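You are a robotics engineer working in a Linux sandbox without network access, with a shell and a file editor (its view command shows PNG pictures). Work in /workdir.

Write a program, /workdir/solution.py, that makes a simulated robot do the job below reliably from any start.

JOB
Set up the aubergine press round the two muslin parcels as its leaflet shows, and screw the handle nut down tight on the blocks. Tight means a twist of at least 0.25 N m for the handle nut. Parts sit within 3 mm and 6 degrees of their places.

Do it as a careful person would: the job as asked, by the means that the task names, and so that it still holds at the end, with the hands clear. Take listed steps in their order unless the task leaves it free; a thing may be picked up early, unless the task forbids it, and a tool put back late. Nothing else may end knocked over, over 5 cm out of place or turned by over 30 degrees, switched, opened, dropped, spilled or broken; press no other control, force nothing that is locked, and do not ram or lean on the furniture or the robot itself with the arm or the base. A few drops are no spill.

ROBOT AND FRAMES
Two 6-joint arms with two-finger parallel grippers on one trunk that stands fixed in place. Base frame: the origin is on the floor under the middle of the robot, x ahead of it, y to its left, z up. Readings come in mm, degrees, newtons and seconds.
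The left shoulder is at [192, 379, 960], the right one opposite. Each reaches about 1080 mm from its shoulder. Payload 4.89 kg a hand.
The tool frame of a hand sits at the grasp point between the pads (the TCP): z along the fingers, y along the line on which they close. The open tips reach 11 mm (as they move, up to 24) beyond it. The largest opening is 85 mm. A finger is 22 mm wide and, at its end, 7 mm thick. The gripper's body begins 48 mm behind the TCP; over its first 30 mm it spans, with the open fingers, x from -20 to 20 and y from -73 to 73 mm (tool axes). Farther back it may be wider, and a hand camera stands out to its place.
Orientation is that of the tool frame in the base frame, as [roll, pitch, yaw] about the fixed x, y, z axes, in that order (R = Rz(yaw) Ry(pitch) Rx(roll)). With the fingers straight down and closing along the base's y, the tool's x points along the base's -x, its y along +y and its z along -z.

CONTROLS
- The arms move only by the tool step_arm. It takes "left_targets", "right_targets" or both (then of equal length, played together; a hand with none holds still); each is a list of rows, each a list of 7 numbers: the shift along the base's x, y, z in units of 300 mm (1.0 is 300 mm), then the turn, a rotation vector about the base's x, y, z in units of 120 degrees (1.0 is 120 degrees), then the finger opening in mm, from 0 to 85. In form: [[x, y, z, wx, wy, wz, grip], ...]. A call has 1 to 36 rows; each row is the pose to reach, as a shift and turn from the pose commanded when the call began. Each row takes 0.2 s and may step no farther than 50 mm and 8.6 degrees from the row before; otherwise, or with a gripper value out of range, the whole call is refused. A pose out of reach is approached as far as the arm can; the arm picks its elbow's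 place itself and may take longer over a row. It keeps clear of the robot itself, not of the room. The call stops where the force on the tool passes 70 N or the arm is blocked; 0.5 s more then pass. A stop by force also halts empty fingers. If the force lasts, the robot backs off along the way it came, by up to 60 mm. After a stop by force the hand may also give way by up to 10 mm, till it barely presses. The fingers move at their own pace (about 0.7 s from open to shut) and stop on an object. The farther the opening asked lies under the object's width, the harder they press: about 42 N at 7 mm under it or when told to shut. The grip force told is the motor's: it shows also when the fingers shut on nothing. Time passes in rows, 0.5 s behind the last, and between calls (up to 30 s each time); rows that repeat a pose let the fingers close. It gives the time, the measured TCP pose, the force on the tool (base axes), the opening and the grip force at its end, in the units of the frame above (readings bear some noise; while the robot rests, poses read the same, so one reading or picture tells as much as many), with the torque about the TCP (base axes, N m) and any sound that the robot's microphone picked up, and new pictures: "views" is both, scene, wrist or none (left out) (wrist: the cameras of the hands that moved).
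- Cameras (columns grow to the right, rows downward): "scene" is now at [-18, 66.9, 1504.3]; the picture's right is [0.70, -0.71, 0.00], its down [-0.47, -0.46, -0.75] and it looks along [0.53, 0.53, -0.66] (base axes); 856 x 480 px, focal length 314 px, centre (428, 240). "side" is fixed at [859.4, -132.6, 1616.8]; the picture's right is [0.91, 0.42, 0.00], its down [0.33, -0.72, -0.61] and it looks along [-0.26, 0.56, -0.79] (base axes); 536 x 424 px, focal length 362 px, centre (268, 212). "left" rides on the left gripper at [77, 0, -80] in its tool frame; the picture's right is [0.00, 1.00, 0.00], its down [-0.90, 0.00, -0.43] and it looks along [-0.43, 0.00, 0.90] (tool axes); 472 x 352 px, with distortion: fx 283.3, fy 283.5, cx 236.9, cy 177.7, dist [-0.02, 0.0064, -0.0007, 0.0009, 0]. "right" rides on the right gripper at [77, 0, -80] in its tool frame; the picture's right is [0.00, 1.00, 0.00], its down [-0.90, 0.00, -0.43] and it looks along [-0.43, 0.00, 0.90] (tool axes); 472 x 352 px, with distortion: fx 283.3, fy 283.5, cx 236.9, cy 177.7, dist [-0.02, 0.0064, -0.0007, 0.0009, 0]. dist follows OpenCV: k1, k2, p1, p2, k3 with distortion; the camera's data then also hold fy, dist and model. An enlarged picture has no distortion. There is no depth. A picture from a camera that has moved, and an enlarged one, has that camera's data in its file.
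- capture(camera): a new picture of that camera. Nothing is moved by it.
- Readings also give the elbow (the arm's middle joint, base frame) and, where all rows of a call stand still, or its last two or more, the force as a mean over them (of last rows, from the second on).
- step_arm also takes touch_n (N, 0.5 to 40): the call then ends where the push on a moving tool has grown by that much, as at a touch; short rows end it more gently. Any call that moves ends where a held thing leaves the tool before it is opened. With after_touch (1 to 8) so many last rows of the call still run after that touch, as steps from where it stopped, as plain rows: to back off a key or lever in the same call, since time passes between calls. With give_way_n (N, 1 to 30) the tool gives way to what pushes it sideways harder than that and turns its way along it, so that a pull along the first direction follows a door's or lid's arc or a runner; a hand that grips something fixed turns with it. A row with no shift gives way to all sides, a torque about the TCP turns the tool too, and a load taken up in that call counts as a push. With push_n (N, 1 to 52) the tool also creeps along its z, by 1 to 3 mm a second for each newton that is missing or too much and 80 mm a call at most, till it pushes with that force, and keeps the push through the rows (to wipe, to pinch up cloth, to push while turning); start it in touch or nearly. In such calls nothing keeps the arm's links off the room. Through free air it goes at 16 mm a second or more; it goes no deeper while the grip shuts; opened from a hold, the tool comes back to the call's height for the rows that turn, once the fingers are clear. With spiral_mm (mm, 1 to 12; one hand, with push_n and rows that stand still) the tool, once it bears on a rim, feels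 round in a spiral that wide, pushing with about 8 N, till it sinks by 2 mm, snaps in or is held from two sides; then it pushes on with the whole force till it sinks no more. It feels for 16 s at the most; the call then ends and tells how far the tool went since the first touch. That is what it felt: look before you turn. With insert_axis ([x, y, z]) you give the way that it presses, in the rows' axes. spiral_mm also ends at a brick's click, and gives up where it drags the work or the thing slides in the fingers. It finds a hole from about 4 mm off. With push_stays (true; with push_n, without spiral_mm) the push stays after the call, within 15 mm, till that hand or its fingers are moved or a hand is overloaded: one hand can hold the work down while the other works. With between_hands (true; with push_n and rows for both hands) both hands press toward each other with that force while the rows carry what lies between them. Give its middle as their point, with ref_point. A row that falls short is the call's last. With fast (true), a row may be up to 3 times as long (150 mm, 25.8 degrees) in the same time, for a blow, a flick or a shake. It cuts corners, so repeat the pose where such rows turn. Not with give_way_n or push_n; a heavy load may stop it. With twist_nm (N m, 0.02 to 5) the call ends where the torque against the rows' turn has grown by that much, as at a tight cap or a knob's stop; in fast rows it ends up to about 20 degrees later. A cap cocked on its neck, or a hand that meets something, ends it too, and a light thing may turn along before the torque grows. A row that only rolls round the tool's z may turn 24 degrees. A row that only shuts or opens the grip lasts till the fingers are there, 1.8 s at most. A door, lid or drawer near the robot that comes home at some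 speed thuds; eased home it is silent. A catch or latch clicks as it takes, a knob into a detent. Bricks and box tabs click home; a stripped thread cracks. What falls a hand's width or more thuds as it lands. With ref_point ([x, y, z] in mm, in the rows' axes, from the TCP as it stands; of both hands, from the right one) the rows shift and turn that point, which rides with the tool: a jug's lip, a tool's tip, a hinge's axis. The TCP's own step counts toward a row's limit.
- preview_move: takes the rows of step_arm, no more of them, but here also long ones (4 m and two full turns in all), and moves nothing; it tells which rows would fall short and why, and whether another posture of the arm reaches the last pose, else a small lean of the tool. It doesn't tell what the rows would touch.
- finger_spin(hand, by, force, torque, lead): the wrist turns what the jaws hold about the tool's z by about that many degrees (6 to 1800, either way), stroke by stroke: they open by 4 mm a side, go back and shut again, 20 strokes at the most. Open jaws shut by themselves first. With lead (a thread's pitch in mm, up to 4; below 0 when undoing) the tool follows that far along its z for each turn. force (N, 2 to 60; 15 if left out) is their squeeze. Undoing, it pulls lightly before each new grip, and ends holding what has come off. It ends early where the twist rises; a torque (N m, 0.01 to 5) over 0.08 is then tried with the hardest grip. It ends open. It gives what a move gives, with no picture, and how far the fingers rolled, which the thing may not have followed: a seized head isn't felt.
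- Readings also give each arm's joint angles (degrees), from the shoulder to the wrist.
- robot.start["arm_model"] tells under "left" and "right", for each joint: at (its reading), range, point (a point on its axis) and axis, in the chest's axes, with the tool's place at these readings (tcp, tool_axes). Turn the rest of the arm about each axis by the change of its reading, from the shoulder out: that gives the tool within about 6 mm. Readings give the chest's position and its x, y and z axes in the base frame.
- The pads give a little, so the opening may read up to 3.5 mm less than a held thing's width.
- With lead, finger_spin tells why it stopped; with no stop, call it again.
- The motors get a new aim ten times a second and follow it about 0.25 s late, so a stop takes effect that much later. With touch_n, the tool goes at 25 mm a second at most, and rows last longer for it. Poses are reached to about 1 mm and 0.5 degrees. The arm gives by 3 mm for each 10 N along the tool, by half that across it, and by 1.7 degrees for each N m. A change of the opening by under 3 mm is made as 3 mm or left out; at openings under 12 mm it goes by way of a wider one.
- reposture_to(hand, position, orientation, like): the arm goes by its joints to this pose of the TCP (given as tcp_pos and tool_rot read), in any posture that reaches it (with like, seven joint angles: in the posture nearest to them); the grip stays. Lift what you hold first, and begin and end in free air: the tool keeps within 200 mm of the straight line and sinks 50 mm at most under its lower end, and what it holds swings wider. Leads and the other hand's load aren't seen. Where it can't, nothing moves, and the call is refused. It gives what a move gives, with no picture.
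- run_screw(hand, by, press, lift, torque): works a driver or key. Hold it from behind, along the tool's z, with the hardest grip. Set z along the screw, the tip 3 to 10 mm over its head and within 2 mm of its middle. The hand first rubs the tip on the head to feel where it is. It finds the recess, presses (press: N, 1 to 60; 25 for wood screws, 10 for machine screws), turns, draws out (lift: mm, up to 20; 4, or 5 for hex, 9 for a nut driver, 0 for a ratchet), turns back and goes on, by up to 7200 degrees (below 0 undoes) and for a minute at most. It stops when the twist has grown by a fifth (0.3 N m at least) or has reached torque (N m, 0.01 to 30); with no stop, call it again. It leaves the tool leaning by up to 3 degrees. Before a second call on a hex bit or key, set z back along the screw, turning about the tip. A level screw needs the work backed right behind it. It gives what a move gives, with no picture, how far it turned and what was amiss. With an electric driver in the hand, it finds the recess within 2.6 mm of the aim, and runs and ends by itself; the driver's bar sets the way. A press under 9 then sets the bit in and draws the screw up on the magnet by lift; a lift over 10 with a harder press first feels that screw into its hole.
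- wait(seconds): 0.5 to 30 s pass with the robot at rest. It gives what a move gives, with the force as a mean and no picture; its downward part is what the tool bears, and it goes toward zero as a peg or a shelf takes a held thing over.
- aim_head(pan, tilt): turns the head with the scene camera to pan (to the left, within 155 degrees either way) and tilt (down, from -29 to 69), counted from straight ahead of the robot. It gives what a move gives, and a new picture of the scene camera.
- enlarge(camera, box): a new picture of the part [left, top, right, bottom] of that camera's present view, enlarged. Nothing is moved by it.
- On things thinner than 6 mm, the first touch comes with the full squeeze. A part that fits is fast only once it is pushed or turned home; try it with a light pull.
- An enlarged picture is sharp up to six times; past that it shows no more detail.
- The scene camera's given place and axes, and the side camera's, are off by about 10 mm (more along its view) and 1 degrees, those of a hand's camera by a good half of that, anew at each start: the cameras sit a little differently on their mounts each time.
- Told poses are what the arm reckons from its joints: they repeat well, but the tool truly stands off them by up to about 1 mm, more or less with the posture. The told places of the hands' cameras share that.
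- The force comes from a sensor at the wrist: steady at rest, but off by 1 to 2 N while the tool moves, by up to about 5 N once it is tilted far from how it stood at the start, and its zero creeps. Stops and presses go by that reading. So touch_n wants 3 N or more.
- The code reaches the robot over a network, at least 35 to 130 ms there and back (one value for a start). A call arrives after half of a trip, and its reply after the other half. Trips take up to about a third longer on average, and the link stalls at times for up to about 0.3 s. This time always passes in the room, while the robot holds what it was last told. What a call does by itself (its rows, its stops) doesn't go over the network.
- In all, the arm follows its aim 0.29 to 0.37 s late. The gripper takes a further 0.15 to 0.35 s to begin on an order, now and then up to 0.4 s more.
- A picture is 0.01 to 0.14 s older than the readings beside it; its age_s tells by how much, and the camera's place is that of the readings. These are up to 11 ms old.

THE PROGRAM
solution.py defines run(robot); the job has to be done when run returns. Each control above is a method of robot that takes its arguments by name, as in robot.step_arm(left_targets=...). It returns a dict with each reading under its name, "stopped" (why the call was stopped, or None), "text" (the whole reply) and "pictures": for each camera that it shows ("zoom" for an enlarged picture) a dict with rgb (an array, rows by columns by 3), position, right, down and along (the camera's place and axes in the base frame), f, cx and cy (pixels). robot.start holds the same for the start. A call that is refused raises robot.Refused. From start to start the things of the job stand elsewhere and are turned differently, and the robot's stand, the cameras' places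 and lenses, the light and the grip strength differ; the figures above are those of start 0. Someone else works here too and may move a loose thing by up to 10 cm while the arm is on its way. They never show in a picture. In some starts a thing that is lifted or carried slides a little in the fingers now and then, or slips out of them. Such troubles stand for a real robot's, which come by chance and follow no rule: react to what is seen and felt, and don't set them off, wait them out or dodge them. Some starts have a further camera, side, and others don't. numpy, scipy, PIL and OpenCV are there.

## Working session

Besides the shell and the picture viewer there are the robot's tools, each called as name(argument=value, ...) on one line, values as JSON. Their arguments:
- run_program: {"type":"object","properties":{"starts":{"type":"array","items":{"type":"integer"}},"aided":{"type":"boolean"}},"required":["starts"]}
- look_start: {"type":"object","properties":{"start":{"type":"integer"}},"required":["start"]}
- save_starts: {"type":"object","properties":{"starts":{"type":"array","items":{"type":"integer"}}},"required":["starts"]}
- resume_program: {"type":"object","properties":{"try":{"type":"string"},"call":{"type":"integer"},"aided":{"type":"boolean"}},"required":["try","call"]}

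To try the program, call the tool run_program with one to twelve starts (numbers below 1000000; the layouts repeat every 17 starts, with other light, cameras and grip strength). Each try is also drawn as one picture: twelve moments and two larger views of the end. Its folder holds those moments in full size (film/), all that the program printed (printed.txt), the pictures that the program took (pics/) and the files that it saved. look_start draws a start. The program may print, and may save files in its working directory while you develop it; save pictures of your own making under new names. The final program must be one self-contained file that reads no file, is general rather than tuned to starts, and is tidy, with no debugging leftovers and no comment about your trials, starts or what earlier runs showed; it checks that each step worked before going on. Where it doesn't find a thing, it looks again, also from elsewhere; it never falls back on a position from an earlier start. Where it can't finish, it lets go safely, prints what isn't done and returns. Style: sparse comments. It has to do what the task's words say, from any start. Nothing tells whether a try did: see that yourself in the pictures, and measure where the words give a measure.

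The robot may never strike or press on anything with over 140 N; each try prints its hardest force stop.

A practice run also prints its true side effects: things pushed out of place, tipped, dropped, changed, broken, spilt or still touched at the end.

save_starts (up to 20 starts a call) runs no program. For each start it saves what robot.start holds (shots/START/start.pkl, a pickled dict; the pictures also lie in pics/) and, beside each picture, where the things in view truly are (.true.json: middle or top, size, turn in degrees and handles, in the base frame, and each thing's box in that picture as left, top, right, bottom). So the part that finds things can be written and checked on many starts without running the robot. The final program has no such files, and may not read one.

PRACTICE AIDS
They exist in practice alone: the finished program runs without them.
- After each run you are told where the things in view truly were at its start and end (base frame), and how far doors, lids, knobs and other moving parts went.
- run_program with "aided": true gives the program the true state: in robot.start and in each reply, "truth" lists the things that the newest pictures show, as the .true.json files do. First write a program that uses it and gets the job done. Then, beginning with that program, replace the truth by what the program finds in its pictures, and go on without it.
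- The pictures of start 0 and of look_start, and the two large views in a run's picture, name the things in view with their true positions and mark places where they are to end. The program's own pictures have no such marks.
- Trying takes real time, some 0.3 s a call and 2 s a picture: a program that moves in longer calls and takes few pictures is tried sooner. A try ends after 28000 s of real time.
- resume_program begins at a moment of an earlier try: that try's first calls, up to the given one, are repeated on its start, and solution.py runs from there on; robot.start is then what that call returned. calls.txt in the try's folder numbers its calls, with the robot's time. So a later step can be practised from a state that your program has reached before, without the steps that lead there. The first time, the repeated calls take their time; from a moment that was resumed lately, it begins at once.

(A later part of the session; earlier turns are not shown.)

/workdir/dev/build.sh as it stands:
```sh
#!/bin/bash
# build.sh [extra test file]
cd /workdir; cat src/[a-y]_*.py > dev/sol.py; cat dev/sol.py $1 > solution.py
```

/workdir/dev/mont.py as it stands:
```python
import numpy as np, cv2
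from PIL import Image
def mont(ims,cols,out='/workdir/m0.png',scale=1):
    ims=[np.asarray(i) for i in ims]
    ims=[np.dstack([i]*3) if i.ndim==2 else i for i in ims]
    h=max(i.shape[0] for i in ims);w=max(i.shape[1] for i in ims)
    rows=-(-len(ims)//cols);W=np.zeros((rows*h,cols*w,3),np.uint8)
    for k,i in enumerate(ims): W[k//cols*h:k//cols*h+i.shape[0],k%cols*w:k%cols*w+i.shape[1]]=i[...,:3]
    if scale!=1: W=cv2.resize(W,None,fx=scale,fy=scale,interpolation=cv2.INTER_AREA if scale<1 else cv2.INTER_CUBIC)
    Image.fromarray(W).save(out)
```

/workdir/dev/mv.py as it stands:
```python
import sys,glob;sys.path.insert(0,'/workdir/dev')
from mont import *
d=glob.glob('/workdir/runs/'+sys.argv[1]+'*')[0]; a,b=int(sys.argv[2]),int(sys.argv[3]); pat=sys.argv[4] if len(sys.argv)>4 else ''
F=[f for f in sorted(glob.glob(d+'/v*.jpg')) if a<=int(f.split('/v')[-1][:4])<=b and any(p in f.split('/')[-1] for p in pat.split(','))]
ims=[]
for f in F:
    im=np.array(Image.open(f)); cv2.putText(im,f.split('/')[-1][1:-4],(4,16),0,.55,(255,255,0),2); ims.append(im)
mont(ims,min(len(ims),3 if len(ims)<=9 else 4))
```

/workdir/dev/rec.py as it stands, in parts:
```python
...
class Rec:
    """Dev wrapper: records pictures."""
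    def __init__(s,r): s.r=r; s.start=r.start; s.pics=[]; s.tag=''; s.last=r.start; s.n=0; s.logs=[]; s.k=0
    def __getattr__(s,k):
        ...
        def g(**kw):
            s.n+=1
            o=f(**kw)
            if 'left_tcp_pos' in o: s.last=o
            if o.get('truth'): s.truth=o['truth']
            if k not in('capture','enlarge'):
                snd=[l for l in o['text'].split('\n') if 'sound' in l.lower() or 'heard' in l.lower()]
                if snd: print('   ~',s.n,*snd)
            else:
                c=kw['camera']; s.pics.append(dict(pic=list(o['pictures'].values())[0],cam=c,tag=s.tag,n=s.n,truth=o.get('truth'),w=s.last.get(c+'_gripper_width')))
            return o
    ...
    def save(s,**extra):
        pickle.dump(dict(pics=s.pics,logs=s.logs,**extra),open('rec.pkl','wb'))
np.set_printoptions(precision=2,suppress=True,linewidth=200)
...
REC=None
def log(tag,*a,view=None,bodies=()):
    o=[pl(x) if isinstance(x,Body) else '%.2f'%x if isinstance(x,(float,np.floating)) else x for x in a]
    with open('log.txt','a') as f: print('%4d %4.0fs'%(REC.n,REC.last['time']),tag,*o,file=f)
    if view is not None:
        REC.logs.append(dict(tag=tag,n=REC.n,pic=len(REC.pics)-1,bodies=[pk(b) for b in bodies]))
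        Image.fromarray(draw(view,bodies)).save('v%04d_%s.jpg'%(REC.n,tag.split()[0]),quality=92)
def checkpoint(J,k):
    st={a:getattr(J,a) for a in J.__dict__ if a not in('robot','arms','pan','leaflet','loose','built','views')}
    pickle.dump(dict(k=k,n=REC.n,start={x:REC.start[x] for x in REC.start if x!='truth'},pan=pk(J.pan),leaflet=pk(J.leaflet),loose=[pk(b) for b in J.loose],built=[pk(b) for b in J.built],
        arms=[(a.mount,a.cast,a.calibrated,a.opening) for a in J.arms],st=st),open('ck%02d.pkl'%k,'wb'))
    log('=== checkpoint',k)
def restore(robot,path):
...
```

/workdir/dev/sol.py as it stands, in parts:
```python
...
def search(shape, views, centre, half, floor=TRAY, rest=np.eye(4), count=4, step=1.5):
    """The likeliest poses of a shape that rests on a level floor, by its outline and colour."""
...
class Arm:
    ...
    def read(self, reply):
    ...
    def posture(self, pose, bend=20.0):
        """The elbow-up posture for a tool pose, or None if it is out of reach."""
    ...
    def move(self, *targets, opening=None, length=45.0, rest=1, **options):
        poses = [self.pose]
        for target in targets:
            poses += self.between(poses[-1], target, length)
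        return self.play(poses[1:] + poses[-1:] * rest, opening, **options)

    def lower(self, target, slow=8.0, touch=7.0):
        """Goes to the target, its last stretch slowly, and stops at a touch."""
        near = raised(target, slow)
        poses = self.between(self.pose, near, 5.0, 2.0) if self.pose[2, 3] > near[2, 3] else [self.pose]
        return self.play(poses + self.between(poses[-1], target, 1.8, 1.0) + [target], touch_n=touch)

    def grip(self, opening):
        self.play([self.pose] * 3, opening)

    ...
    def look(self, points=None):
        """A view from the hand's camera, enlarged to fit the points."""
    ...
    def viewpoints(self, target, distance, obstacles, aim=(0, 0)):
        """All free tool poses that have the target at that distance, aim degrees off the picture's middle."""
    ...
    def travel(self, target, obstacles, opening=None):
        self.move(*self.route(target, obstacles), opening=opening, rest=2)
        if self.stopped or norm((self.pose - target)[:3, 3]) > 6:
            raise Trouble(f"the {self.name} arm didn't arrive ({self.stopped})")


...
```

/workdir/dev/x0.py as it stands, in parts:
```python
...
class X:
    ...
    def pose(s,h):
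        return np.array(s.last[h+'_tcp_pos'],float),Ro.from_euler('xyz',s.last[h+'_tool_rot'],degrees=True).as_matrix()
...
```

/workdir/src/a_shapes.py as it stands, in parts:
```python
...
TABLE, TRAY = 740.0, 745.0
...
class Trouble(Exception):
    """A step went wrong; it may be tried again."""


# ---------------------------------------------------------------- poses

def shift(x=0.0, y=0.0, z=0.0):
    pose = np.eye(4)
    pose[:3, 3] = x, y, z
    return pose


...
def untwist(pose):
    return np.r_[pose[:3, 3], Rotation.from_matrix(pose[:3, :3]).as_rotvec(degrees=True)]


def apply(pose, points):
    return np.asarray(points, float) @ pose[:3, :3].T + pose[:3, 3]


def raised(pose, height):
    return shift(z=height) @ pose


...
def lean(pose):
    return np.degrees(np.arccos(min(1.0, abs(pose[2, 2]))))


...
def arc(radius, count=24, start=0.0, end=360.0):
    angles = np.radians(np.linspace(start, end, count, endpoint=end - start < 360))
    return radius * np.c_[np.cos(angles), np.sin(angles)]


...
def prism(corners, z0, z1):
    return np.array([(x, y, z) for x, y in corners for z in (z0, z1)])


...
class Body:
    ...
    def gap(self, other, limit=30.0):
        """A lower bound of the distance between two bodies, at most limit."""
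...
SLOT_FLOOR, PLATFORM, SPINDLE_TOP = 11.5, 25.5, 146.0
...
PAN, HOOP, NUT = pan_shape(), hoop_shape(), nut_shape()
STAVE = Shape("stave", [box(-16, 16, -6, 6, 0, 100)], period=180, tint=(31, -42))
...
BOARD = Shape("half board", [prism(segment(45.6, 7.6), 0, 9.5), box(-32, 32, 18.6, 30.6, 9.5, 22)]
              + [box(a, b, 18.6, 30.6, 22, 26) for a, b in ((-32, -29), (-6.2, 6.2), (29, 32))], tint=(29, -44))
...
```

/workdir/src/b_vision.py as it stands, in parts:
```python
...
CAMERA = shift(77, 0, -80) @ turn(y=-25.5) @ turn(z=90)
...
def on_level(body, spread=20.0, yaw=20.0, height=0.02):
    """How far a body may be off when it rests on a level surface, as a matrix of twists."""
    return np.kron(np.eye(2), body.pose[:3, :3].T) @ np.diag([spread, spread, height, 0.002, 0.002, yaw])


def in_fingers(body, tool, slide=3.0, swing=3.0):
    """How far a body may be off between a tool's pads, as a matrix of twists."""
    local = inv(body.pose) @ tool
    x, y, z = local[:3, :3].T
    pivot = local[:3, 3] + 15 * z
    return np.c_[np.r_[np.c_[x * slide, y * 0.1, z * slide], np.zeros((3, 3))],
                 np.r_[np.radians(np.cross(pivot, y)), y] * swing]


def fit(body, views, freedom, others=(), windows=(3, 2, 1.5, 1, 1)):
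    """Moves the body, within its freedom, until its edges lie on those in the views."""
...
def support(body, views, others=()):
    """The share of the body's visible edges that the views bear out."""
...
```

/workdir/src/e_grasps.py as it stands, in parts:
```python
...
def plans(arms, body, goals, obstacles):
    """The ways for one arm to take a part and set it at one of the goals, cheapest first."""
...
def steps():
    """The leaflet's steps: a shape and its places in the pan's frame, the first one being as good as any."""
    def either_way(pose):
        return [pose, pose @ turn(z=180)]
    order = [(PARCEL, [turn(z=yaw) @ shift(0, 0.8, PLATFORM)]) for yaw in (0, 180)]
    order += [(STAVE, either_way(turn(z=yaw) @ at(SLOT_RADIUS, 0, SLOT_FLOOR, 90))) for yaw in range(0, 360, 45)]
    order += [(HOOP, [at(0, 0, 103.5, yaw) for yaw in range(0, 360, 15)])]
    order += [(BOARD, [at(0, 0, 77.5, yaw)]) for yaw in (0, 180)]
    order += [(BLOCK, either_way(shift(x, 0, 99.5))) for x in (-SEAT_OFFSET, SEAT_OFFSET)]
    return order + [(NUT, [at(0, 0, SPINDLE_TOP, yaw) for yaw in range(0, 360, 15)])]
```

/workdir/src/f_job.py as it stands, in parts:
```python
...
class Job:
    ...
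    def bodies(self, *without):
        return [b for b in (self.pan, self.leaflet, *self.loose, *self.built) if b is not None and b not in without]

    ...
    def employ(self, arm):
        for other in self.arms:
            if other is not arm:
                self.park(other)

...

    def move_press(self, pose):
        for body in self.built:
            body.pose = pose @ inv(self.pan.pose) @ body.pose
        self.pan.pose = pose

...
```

View /workdir/m0.png

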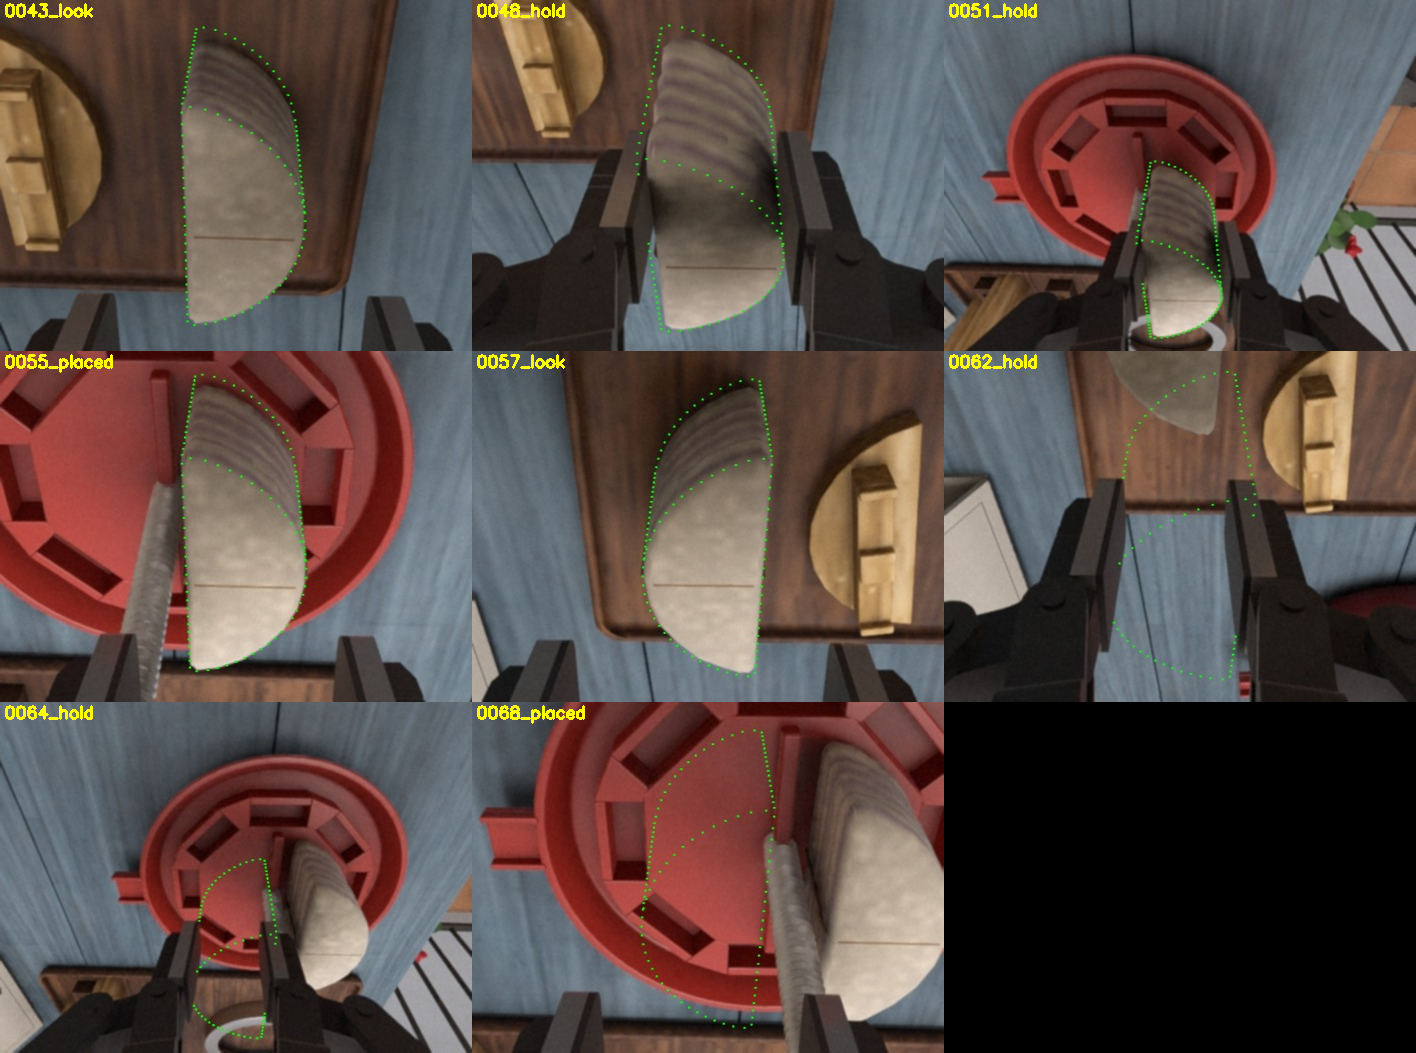

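```bash
cd /workdir; python dev/mv.py 009 71 110 look,hold,placed; cat runs/009_start11/calls.txt | sed -n 40,62p | cut -c1-200
```

```text
40 92.6 s step_arm
41 92.7 s capture
42 107.2 s step_arm
43 107.3 s enlarge
44 108.3 s step_arm
45 110.9 s step_arm
46 112.8 s step_arm
47 114.6 s step_arm
48 114.6 s enlarge
49 119.7 s step_arm
50 121.5 s step_arm
51 121.5 s enlarge
52 124.5 s step_arm
53 126.6 s step_arm
54 128.6 s step_arm
55 128.7 s enlarge
56 131.3 s step_arm
57 131.4 s enlarge
58 132.4 s step_arm
59 135.0 s step_arm
60 136.9 s step_arm
61 138.7 s step_arm
62 138.8 s enlarge
```

View /workdir/m0.png

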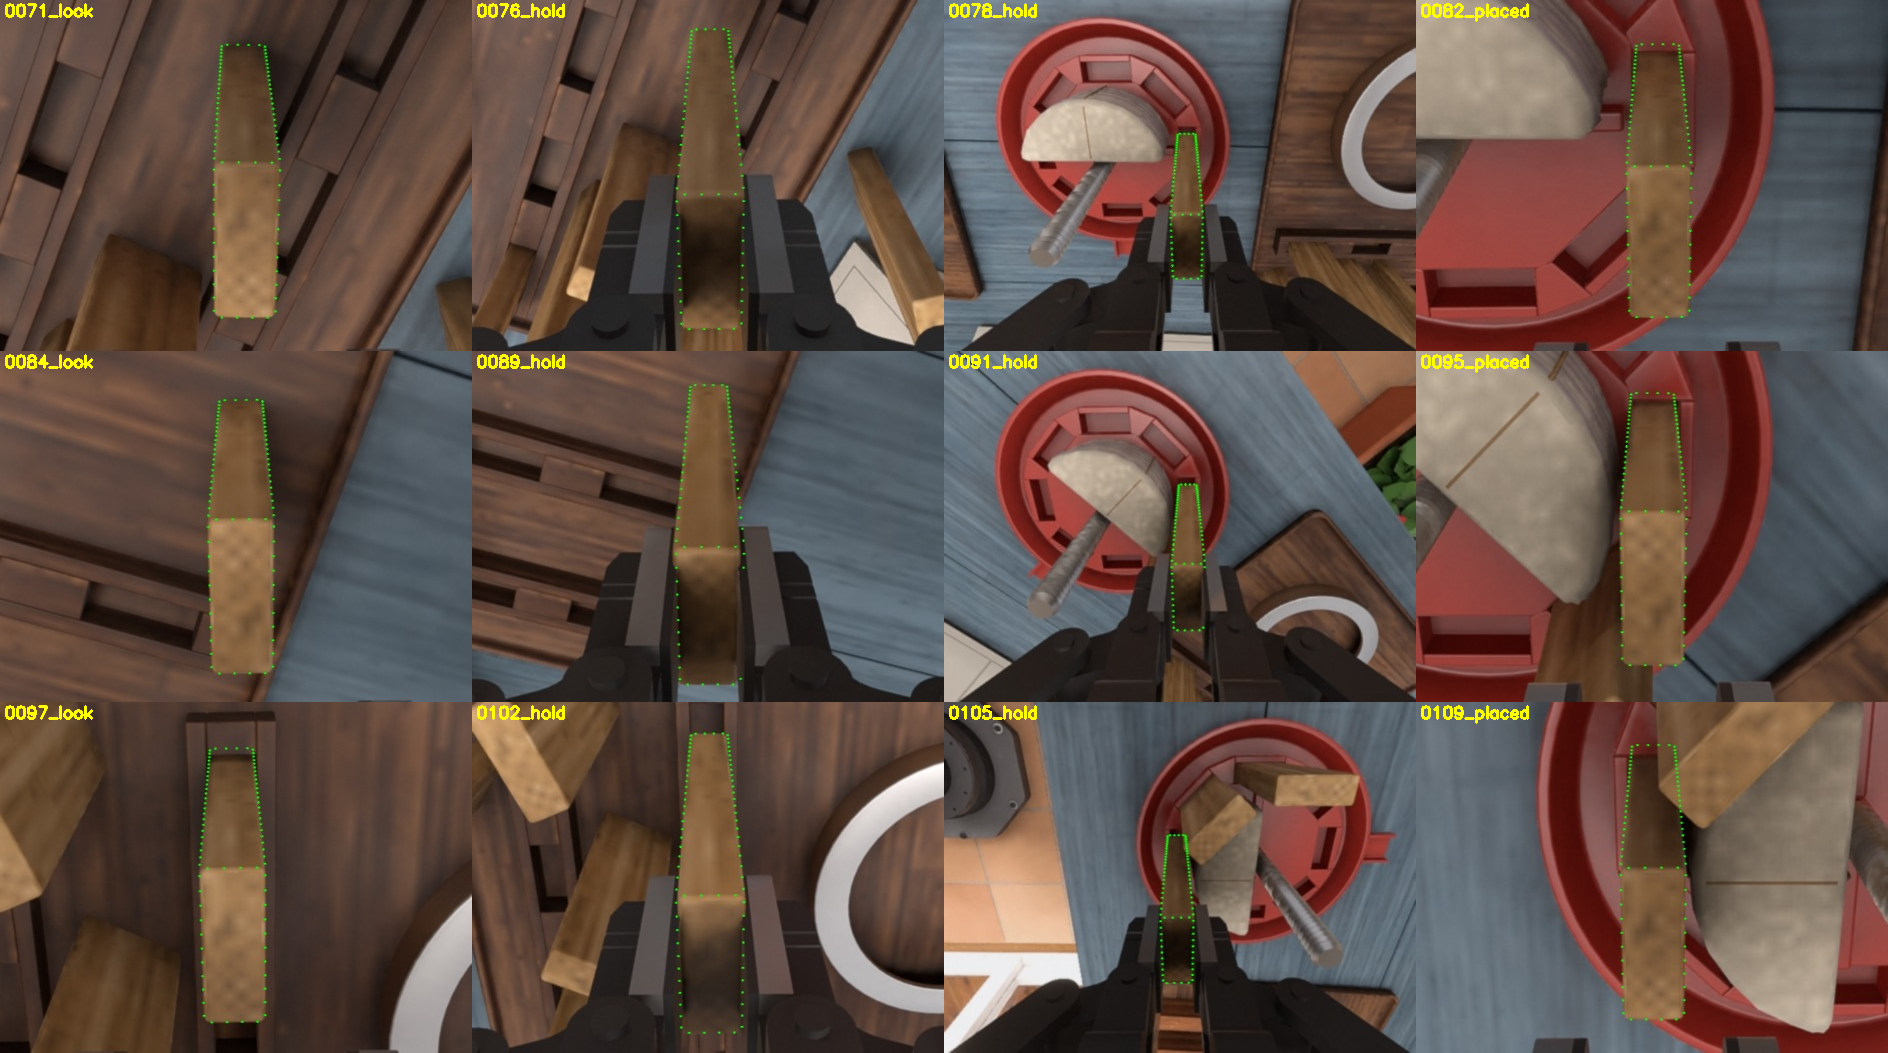

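```bash
cd /workdir; python - <<'E'
r=open('dev/rec.py').read()
r=r.replace("s.logs=[]; s.k=0","s.logs=[]; s.k=0; s.calls=[]")
r=r.replace("            if 'left_tcp_pos' in o: s.last=o\n","            if 'left_tcp_pos' in o: s.last=o\n            s.calls.append((s.n,k,kw,{a:b for a,b in o.items() if a not in('pictures','truth')}))\n")
r=r.replace("pics=s.pics,logs=s.logs,","pics=s.pics,logs=s.logs,calls=s.calls,")
open('dev/rec.py','w').write(r)

f=open('src/f_job.py').read()
i=f.index('    def move_press')
f=f[:i]+'''    def seek(self, shape, near):
        """Looks for a part round the place where it was last."""
        target = np.r_[near[:2], TABLE + 40]
        arm = min(self.ready, key=lambda a: norm(a.shoulder - target))
        self.employ(arm)
        views = []
        for offset in ((-110, 70), (-30, -110)):
            roll = arm.posture(arm.pose, 5).roll
            arm.travel(min(arm.viewpoints(target, 340, self.bodies(), (8, 0)),
                           key=lambda p: norm((p @ CAMERA)[:2, 3] - target[:2] - offset) + 0.4 * abs(arm.posture(p).roll - roll)),
                       self.bodies(), opening=85)
            views.append(arm.look())
        for body in search(shape, views, target, 200, count=10):
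            fit(body, views, on_level(body, 3, 5, 3), windows=(3, 2, 1.5))
            log("seek", body, support(body, views))
            if support(body, views) > 0.5 and all(body.gap(other) > -2 for other in self.bodies(self.leaflet)):
                body.pose[2, 3] = TRAY if body.pose[2, 3] > TRAY - 2.7 else TABLE
                self.loose.append(body)
                return

    def move_press(self, pose):
        for body in self.built:
            body.pose = pose @ inv(self.pan.pose) @ body.pose
        self.pan.pose = pose

    def take(self, body, plan):
        arm, others = plan.arm, self.bodies(body, self.leaflet)
        self.employ(arm)
        arm.travel(raised(body.pose @ plan.grasp.pose, 70), self.bodies(), plan.opening)
        view = arm.look(apply(body.pose, body.shape.corners))
        before = body.pose
        fit(body, [view], on_level(body, 3, 5), others)
        log("look", body, untwist(inv(before) @ body.pose), support(body, [view], others), view=view, bodies=[body])
        self.loose.remove(body)
        if support(body, [view], others) < 0.45:
            raise Lost(body)
        target = body.pose @ plan.grasp.pose
        if body.shape is BOARD:
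            arm.lower(raised(target, -2.5), slow=6, touch=3)
            log("touch", untwist(inv(target) @ arm.pose), arm.force, arm.stopped)
            arm.move(raised(arm.pose, 0.7 + 0.3 * max(arm.force[2], 0)))
        else:
            arm.lower(target, slow=4)
        log("down", untwist(inv(target) @ arm.pose), arm.force, arm.stopped)
        if arm.pose[2, 3] < target[2, 3] + 3:
            arm.grip(plan.grasp.width - 8)
        log("grip", arm.width, arm.squeeze, arm.force, untwist(inv(target) @ arm.pose))
        if arm.squeeze < 5 or abs(arm.width + 1 - plan.grasp.width) > 3:
            arm.grip(plan.opening)
            arm.move(raised(arm.pose, 70), length=20)
            raise Lost(body)
        arm.load = Body(body.shape, inv(arm.pose) @ body.pose)
        arm.move(raised(arm.pose, 20), raised(arm.pose, 50), length=15)
        self.check_hold(arm)

    def check_hold(self, arm, view=None):
        held = arm.held
        view = view or arm.look(apply(held.pose, held.shape.corners))
        held = arm.held
        before = held.pose
        fit(held, [view], in_fingers(held, arm.pose), windows=(2, 1.5, 1, 0.8))
        log("hold", untwist(inv(before) @ held.pose), support(held, [view]), arm.width, arm.force, arm.torque, view=view, bodies=[held])
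        arm.load.pose = inv(arm.pose) @ held.pose

    def check_press(self, arm, view):
        pan = Body(PAN, self.pan.pose)
        others = self.built + ([arm.held] if arm.load else [])
        fit(pan, [view], on_level(pan, 2, 1), others, (2, 1.5, 1, 0.8))
        log("pan", untwist(inv(self.pan.pose) @ pan.pose), support(pan, [view], others), view=view, bodies=[pan] + others)
        self.move_press(pan.pose)

    def put(self, plan):
        arm, shape = plan.arm, plan.arm.load.shape
        place = inv(self.pan.pose) @ plan.goal

        def target():
            return self.pan.pose @ place @ inv(arm.load.pose)
        arm.travel(raised(target(), 30), self.bodies())
        view = arm.look(apply(self.pan.pose, prism(arc(100), 0, 110)))
        self.check_hold(arm, view)
        self.check_press(arm, view)
        goal = target()
        arm.lower(raised(goal, -1.5), slow=20 if shape is STAVE else 8)
        log("set", untwist(inv(goal) @ arm.pose), arm.force, arm.torque, arm.stopped)
        if arm.pose[2, 3] - goal[2, 3] > 5 and shape in (STAVE, HOOP):
            r = self.robot.step_arm(**{arm.name + "_targets": [[0] * 6 + [arm.opening]] * 2}, push_n=8, spiral_mm=3, insert_axis=[0, 0, -1])
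            arm.read(r)
            log("spiral", untwist(inv(goal) @ arm.pose), r["text"][:400])
        body = arm.held
        arm.grip(plan.grasp.width + 6)
        arm.load = None
        self.built.append(body)
        arm.move(raised(arm.pose, 25), raised(arm.pose, 70), length=20)
        view = arm.look(apply(body.pose, body.shape.corners))
        self.check_press(arm, view)
        others = self.bodies(body, self.leaflet)
        if shape is HOOP:
            body.pose = raised(self.pan.pose @ place, -7.5)
        fit(body, [view], on_level(body, 3, 5, 3), others)
        log("placed", untwist(inv(self.pan.pose @ place) @ body.pose), support(body, [view], others), view=view, bodies=[body])

    def step(self, shape, places):
        for _ in range(3):
            goals = [self.pan.pose @ place for place in places]
            options = [(plan, body) for body in self.loose if body.shape is shape
                       for plan in plans(self.ready, body, goals, self.bodies(body))[:1]]
            plan, body = min(options, key=lambda option: option[0].cost)
            log("plan", body, plan.arm.name, lean(plan.grasp.pose), plan.opening, plan.cost)
            try:
                self.take(body, plan)
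                return self.put(plan)
            except Lost as lost:
                self.seek(shape, lost.body.middle)
'''
open('src/f_job.py','w').write(f)
a=open('src/a_shapes.py').read()
a=a.replace('''    """A step went wrong; it may be tried again."""
''','''    """A step went wrong; it may be tried again."""


class Lost(Trouble):
    def __init__(self, body):
        super().__init__(f"the {body.shape.name} isn't where it was")
        self.body = body
''')
open('src/a_shapes.py','w').write(a)
b=open('src/b_vision.py').read()
b=b.replace('''    return np.c_[np.r_[np.c_[x * slide, y * 0.1, z * slide], np.zeros((3, 3))],
                 np.r_[np.radians(np.cross(pivot, y)), y] * swing]''','''    slides = [np.r_[axis * size, 0, 0, 0] for axis, size in ((x, slide), (y, 1.0), (z, slide))]
    turns = [np.r_[np.radians(np.cross(pivot, axis)), axis] * size for axis, size in ((x, 0.2), (y, swing), (z, 0.5))]
    return np.array(slides + turns).T''')
open('src/b_vision.py','w').write(b)
e=open('src/e_grasps.py').read()
e=e.replace("shift(0, 0.8, PLATFORM)","shift(0, 0.3, PLATFORM)")
open('src/e_grasps.py','w').write(e)
E
cat > dev/x3.py <<'E'
def run(robot):
    J,k0=restore(robot,'/workdir/runs/009_start11/ck01.pkl')
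    try:
        for k,(shape,places) in list(enumerate(steps()))[k0:15]:
            checkpoint(J,k)
            J.step(shape,places)
        checkpoint(J,k+1)
    finally:
        REC.save(arms={a.name:(a.mount,a.cast) for a in J.arms})
E
dev/build.sh "dev/rec.py dev/x3.py"
```

```text
(no output)
```

resume_program(try="009_start11", call=55)

```text
start 11: the program ran to its end; ended at 504 s after 188 calls; force stops 0; side effects: none; picture: runs/010_start11/film.png
truly, at the start (base frame, mm): red press pan middle [764.0, -6.0, 813.0], turned 91.0 degrees; basket stave middle [799.0, 355.0, 795.0], turned 18.0 degrees; basket stave middle [883.0, 205.0, 795.0], turned -26.0 degrees; basket stave middle [946.0, 174.0, 795.0], turned -123.0 degrees; basket stave middle [850.0, 160.0, 795.0], turned -90.0 degrees; basket stave middle [990.0, 262.0, 790.0], turned 128.0 degrees; basket stave middle [895.0, 303.0, 795.0], turned 112.0 degrees; basket stave middle [889.0, 243.0, 795.0], turned -4.0 degrees; basket stave middle [896.0, 136.0, 795.0], turned -67.0 degrees; steel hoop middle [738.0, 229.0, 754.0], turned -148.0 degrees; muslin parcel middle [888.0, -238.0, 771.0], turned -94.0 degrees; half board middle [831.0, -219.0, 758.0], turned -85.0 degrees; pressing block middle [720.0, -193.0, 757.0], turned -94.0 degrees; muslin parcel middle [880.0, -354.0, 771.0], turned -94.0 degrees; half board middle [810.0, -349.0, 758.0], turned -94.0 degrees; pressing block middle [716.0, -245.0, 757.0], turned -94.0 degrees
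truly, at the end (base frame, mm): red press pan middle [764.0, -6.0, 813.0], turned 91.0 degrees; basket stave middle [716.0, 31.0, 802.0], turned 47.0 degrees; basket stave middle [718.0, -46.0, 802.0], turned -43.0 degrees; basket stave middle [792.0, 33.0, 802.0], turned 136.0 degrees; basket stave middle [701.0, -8.0, 802.0], turned 91.0 degrees; basket stave middle [809.0, -5.0, 802.0], turned 92.0 degrees; basket stave middle [753.0, 46.0, 802.0], turned -179.0 degrees; basket stave middle [756.0, -60.0, 802.0], turned 2.0 degrees; basket stave middle [794.0, -44.0, 802.0], turned 47.0 degrees; steel hoop middle [754.0, -7.0, 846.0], turned -146.0 degrees; muslin parcel middle [781.0, -7.0, 792.0], turned -87.0 degrees; half board middle [728.0, -8.0, 831.0], turned 91.0 degrees; pressing block middle [756.0, -24.0, 852.0], turned 91.0 degrees; muslin parcel middle [727.0, -8.0, 792.0], turned 90.0 degrees; half board middle [782.0, -7.0, 831.0], turned -89.0 degrees; pressing block middle [755.0, 9.0, 852.0], turned -89.0 degrees
```

```bash
cd /workdir/runs/010_start11; cat printed.txt; grep -v "pan \[" log.txt | cut -c1-170 | awk 'NR<32 || /hoop|board|block/ {p=1} NR>=32 && /plan stave/ {p=0} p||/set|spiral/' | tail -90
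```

```text
  56  130s === checkpoint 1
  56  130s plan parcel(887.4,-238.6,770.7|-94.3 lean 0.0) right 12.00 51.20 2.08
  58  132s look parcel(887.6,-238.4,770.7|-94.2 lean 0.0) [-0.08  0.22 -0.   -0.   -0.    0.1 ] 0.66
  59  137s down [ 0.26 -0.82 -0.54  0.21 -0.1   0.04] [-0.2  0.1 -0.5] None
  60  139s grip 27.60 0.00 [-0.3  0.  -0.6] [ 0.26 -0.82 -0.54  0.21 -0.1   0.04]
  66  149s seek parcel(886.7,-298.9,770.1|-95.4 lean 0.0) 0.75
  66  149s plan parcel(886.7,-298.9,770.7|-95.4 lean 0.0) right 12.00 51.20 2.08
  68  153s look parcel(887.0,-299.9,770.7|-95.1 lean 0.0) [ 1.05  0.37 -0.   -0.   -0.    0.31] 0.84
  69  157s down [-0.03 -0.78  0.03  0.13 -0.   -0.35] [-0.2  0.5 -0.5] None
  70  160s grip 33.60 24.80 [-0.3  0.8 -0.3] [-0.13 -0.77  0.05  0.1  -0.   -0.45]
  72  162s hold [-0.7   0.71  0.01 -0.02 -0.32 -0.12] 0.53 33.60 [-0.4  0.  -2.4] [ 0.   -0.02 -0.01]
  74  165s hold [-1.82  0.23 -0.48  0.   -0.78  0.01] 0.70 33.60 [-0.2  0.3 -1.8] [-0.04 -0.02 -0.02]
  75  168s set [-0.6  -0.74 -0.39  0.03  0.2  -0.18] [-0.7 -0.2  2.2] [ 0.03  0.03 -0.01] None
  78  171s placed [ 0.27  0.55  1.05  0.07 -0.2   1.24] 0.76
  78  171s === checkpoint 2
  78  171s plan stave(894.0,302.4,795.0|113.1 lean 0.0) left 0.00 28 0.00
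  81  178s look stave(894.2,302.1,795.0|112.3 lean 0.0) [-0.35 -0.09 -0.   -0.    0.   -0.75] 0.98
  82  183s down [ 0.54  0.99 -0.47  0.1  -0.1  -0.27] [0.1 0.3 0.8] None
  83  185s grip 12.00 31.70 [0.2 0.1 0.4] [ 0.54  0.99 -0.57  0.1  -0.1   0.03]
  85  187s hold [-0.31 -0.91 -0.77 -0.02 -0.3  -0.08] 0.80 12.00 [ 0.3  0.1 -0.4] [-0.02  0.04 -0.01]
  87  190s hold [-0.09 -0.2  -0.38 -0.03 -0.03 -0.01] 0.85 12.00 [ 0.   0.6 -0.4] [-0.1  0.   0. ]
  88  194s set [-0.99  0.77  0.65  0.26 -0.27 -0.01] [0.6 0.2 2.6] [-0.01  0.1   0.  ] None
  91  198s placed [-0.21  0.57 -0.15  0.26  0.27 -0.1 ] 0.94
  91  198s === checkpoint 3
  91  198s plan stave(797.7,354.3,795.0|17.7 lean 0.0) left 0.00 28 0.00
  93  200s look stave(797.8,354.1,795.0|17.5 lean 0.0) [ 0.06 -0.22 -0.    0.   -0.   -0.16] 0.97
  94  205s down [-0.99 -0.05  0.03 -0.2   0.   -0.15] [-0.2  0.3  0.1] None
  95  208s grip 12.00 29.40 [-0.2  0.5  0.1] [-0.99 -0.05  0.03 -0.2   0.   -0.15]
  97  209s hold [ 1.61  0.29  0.16  0.06 -0.31  0.01] 0.94 12.00 [ 0.3  0.3 -0.7] [-0.05  0.03 -0.01]
  99  213s hold [-0.27  0.08 -0.04  0.02  0.23 -0.01] 0.92 12.00 [ 0.1  0.9 -0.4] [-0.14  0.03 -0.01]
 100  217s set [-1.27 -0.68 -0.62 -0.08  0.02 -0.12] [-0.9  1.   5.2] [-0.08  0.07  0.03] None
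 103  221s placed [0.18 0.09 0.65 0.08 0.02 0.47] 0.94
 103  221s === checkpoint 4
 113  243s set [ 0.84  1.21 -0.72 -0.27  0.15 -0.05] [0.1 1.1 4.4] [-0.1   0.14  0.01] None
 125  267s set [-0.72  0.65 -0.18  0.11 -0.24 -0.05] [-0.1  0.5  3.5] [0.   0.06 0.02] None
 137  292s set [-1.44  0.01 -1.11 -0.13 -0.21 -0.06] [-0.4  0.1  3.3] [0.02 0.05 0.02] None
 149  316s set [-1.43 -0.57  0.52 -0.09 -0.14  0.  ] [0.5 1.4 3.3] [-0.09  0.1  -0.01] None
 161  341s set [ 0.05  1.14 -1.   -0.18 -0.05  0.14] [-0.6 -1.   3.5] [0.13 0.   0.07] None
 173  366s set [-1.17  1.26 -0.66  0.1   0.21  0.16] [ 0.3 -0.9  4.9] [0.15 0.2  0.05] None
 176  371s plan hoop(737.5,228.9,754.5|0.0 lean 0.0) left 0.00 32 1.20
 178  376s look hoop(737.8,228.2,754.5|0.0 lean 0.0) [ 0.36 -0.72 -0.    0.    0.    0.  ] 0.60
 179  380s down [-0.79  0.18 -0.14 -0.1  -0.2  -0.1 ] [0.3 0.5 0.8] None
 180  382s grip 16.00 34.70 [-0.4  0.4  0.3] [-1.69  0.28 -0.04 -0.3  -0.1  -0.  ]
 182  384s hold [ 2.29  0.51 -0.41  0.03  0.24  0.06] 0.99 16.00 [ 0.3  0.4 -2.6] [ 0.05  0.05 -0.01]
 184  388s hold [ 0.47 -0.05 -0.53  0.   -0.34  0.01] 0.95 16.00 [ 0.7  0.8 -2.1] [0.   0.1  0.02]
 185  391s set [-1.15  1.07  1.22  0.27 -0.3   0.35] [0.5 0.4 0.5] [0.03 0.06 0.03] None
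 188  394s placed [-0.46 -2.18 -9.47 -0.    0.    0.  ] 0.99
 188  394s === checkpoint 11
 188  394s plan half board(831.2,-219.1,758.0|-84.5 lean 0.0) right 0.00 28.40 1.71
 191  401s look half board(830.8,-219.7,758.0|-84.6 lean 0.0) [ 0.5  -0.43  0.    0.    0.   -0.18] 0.93
 192  406s touch [-0.61  0.28  0.83  0.2  -0.3   0.05] [-0.1  0.   1.8] None
 193  407s down [-0.51  0.29  0.83  0.3  -0.3   0.05] [ 0.1 -0.2  0. ] None
 194  409s grip 12.80 32.40 [-0.7  0.4  2.5] [-0.69  0.07 -0.07 -0.2  -0.3   0.05]
 196  411s hold [-0.04  1.16  0.5   0.85  0.01 -0.03] 0.86 12.80 [-0.1  0.4 -0.4] [-0.04  0.   -0.02]
 199  418s hold [-0.09  0.19 -0.3   0.02  0.    0.  ] 0.76 12.80 [-0.6  0.  -0.1] [ 0.   -0.08  0.02]
 200  422s set [ 0.99 -0.33 -1.06 -0.1  -0.07 -0.24] [-0.4 -0.3  3.4] [-0.01  0.04  0.01] None
 203  425s placed [0.03 0.36 1.21 0.07 0.11 0.31] 0.95
 203  425s === checkpoint 12
 203  425s plan half board(810.0,-350.1,758.0|-93.9 lean 0.0) right 0.00 28.40 0.48
 206  432s look half board(809.8,-349.8,758.0|-93.9 lean 0.0) [-0.24 -0.22  0.    0.    0.    0.05] 0.91
 207  437s touch [-0.8   0.02  1.03  0.1   0.1   0.03] [-0.2  0.5  0.2] stopped in row 19 (right hand): the force on the tool changed by as much as was asked; the command
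 208  438s down [-0.7   0.02 -0.07  0.1   0.1   0.13] [-0.3  0.1 -0.4] None
 209  440s grip 12.80 33.10 [0.  0.4 0. ] [-0.7   0.02 -0.07  0.1   0.1   0.13]
 211  442s hold [ 0.18  1.    0.16  1.01 -0.   -0.02] 0.84 12.80 [-0.1  0.1 -1.2] [ 0.   -0.02 -0.03]
 213  445s hold [-0.09  0.34 -0.51  0.84 -0.   -0.03] 0.75 12.80 [-0.1  0.1 -0.6] [-0.02 -0.01  0.  ]
 214  448s set [-0.59  0.24 -1.36 -0.   -0.64  0.03] [-0.9 -0.4  4.7] [-0.06 -0.13 -0.03] None
 217  453s placed [ 0.    0.91  0.92  0.64 -0.   -0.06] 0.94
 217  453s === checkpoint 13
 217  453s plan block(718.7,-192.4,757.0|85.9 lean 0.0) right 0.00 85 1.07
 219  457s look block(719.2,-193.2,757.0|85.9 lean 0.0) [-0.76 -0.61 -0.    0.   -0.    0.01] 0.99
 220  462s down [-0.45 -0.63 -0.27  0.2  -0.1   0.07] [-0.1  0.   0.1] None
 221  464s grip 72.00 29.20 [ 0.   0.1 -0.2] [-0.57 -0.82 -0.57 -0.1  -0.1  -0.24]
 223  466s hold [ 2.26 -0.64 -0.42  0.01 -1.99 -0.  ] 0.83 72.00 [ 0.  -0.2 -1.3] [ 0.05 -0.01 -0.05]
 226  472s hold [ 0.32 -0.2  -0.52 -0.01  0.78  0.04] 0.84 72.00 [ 0.  -0.1 -0.7] [0.03 0.01 0.  ]
 227  475s set [-0.06  1.19  0.66 -0.09 -0.01 -0.03] [-0.1 -0.2  1.6] [-0.02  0.04  0.02] None
 230  479s placed [-0.22  0.7   0.01  0.09 -0.01  0.22] 0.96
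 230  479s === checkpoint 14
 230  479s plan block(716.0,-244.5,757.0|86.4 lean 0.0) right 0.00 85 1.07
 233  486s look block(715.6,-244.8,757.0|85.9 lean 0.0) [-0.35  0.36 -0.   -0.   -0.   -0.46] 0.91
 234  490s down [-0.14 -1.03  0.23  0.2  -0.2  -0.2 ] [-0.3  0.1 -0.5] None
 235  492s grip 72.00 29.20 [-0.3  0.3 -0.5] [-0.14 -1.03  0.03  0.2  -0.2  -0.2 ]
 237  494s hold [ 1.89 -0.85 -0.49 -0.   -1.5   0.05] 0.83 72.00 [-0.1  0.  -1.5] [-0.01  0.01 -0.02]
 239  497s hold [ 0.45 -0.23 -0.64 -0.01  0.9   0.01] 0.88 72.00 [-0.1  0.1 -0.6] [-0.03  0.01 -0.01]
 240  500s set [-0.1  -1.42  0.89  0.11  0.09  0.05] [0.  0.3 2. ] [0.01 0.05 0.  ] None
 243  504s placed [-1.16 -0.72  0.08 -0.11  0.09 -0.06] 0.94
 243  504s === checkpoint 15
```

```bash
cd /workdir; python dev/mv.py 010 180 400 look,hold,placed; ls runs/010_start11 | tr '\n' ' '
```

```text
calls.txt ck01.pkl ck02.pkl ck03.pkl ck04.pkl ck05.pkl ck06.pkl ck07.pkl ck08.pkl ck09.pkl ck10.pkl ck11.pkl ck12.pkl ck13.pkl ck14.pkl ck15.pkl film film.png log.txt pics printed.txt rec.pkl solution.py v0058_look.jpg v0068_look.jpg v0072_hold.jpg v0074_hold.jpg v0074_pan.jpg v0078_pan.jpg v0078_placed.jpg v0081_look.jpg v0085_hold.jpg v0087_hold.jpg v0087_pan.jpg v0091_pan.jpg v0091_placed.jpg v0093_look.jpg v0097_hold.jpg v0099_hold.jpg v0099_pan.jpg v0103_pan.jpg v0103_placed.jpg v0105_look.jpg v0109_hold.jpg v0112_hold.jpg v0112_pan.jpg v0116_pan.jpg v0116_placed.jpg v0118_look.jpg v0122_hold.jpg v0124_hold.jpg v0124_pan.jpg v0128_pan.jpg v0128_placed.jpg v0130_look.jpg v0134_hold.jpg v0136_hold.jpg v0136_pan.jpg v0140_pan.jpg v0140_placed.jpg v0142_look.jpg v0146_hold.jpg v0148_hold.jpg v0148_pan.jpg v0152_pan.jpg v0152_placed.jpg v0154_look.jpg v0158_hold.jpg v0160_hold.jpg v0160_pan.jpg v0164_pan.jpg v0164_placed.jpg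 v0166_look.jpg v0170_hold.jpg v0172_hold.jpg v0172_pan.jpg v0176_pan.jpg v0176_placed.jpg v0178_look.jpg v0182_hold.jpg v0184_hold.jpg v0184_pan.jpg v0188_pan.jpg v0188_placed.jpg v0191_look.jpg v0196_hold.jpg v0199_hold.jpg v0199_pan.jpg v0203_pan.jpg v0203_placed.jpg v0206_look.jpg v0211_hold.jpg v0213_hold.jpg v0213_pan.jpg v0217_pan.jpg v0217_placed.jpg v0219_look.jpg v0223_hold.jpg v0226_hold.jpg v0226_pan.jpg v0230_pan.jpg v0230_placed.jpg v0233_look.jpg v0237_hold.jpg v0239_hold.jpg v0239_pan.jpg v0243_pan.jpg v0243_placed.jpg 
```

```bash
cd /workdir; python dev/mv.py 010 178 230 look,hold,placed
```

```text
(no output)
```

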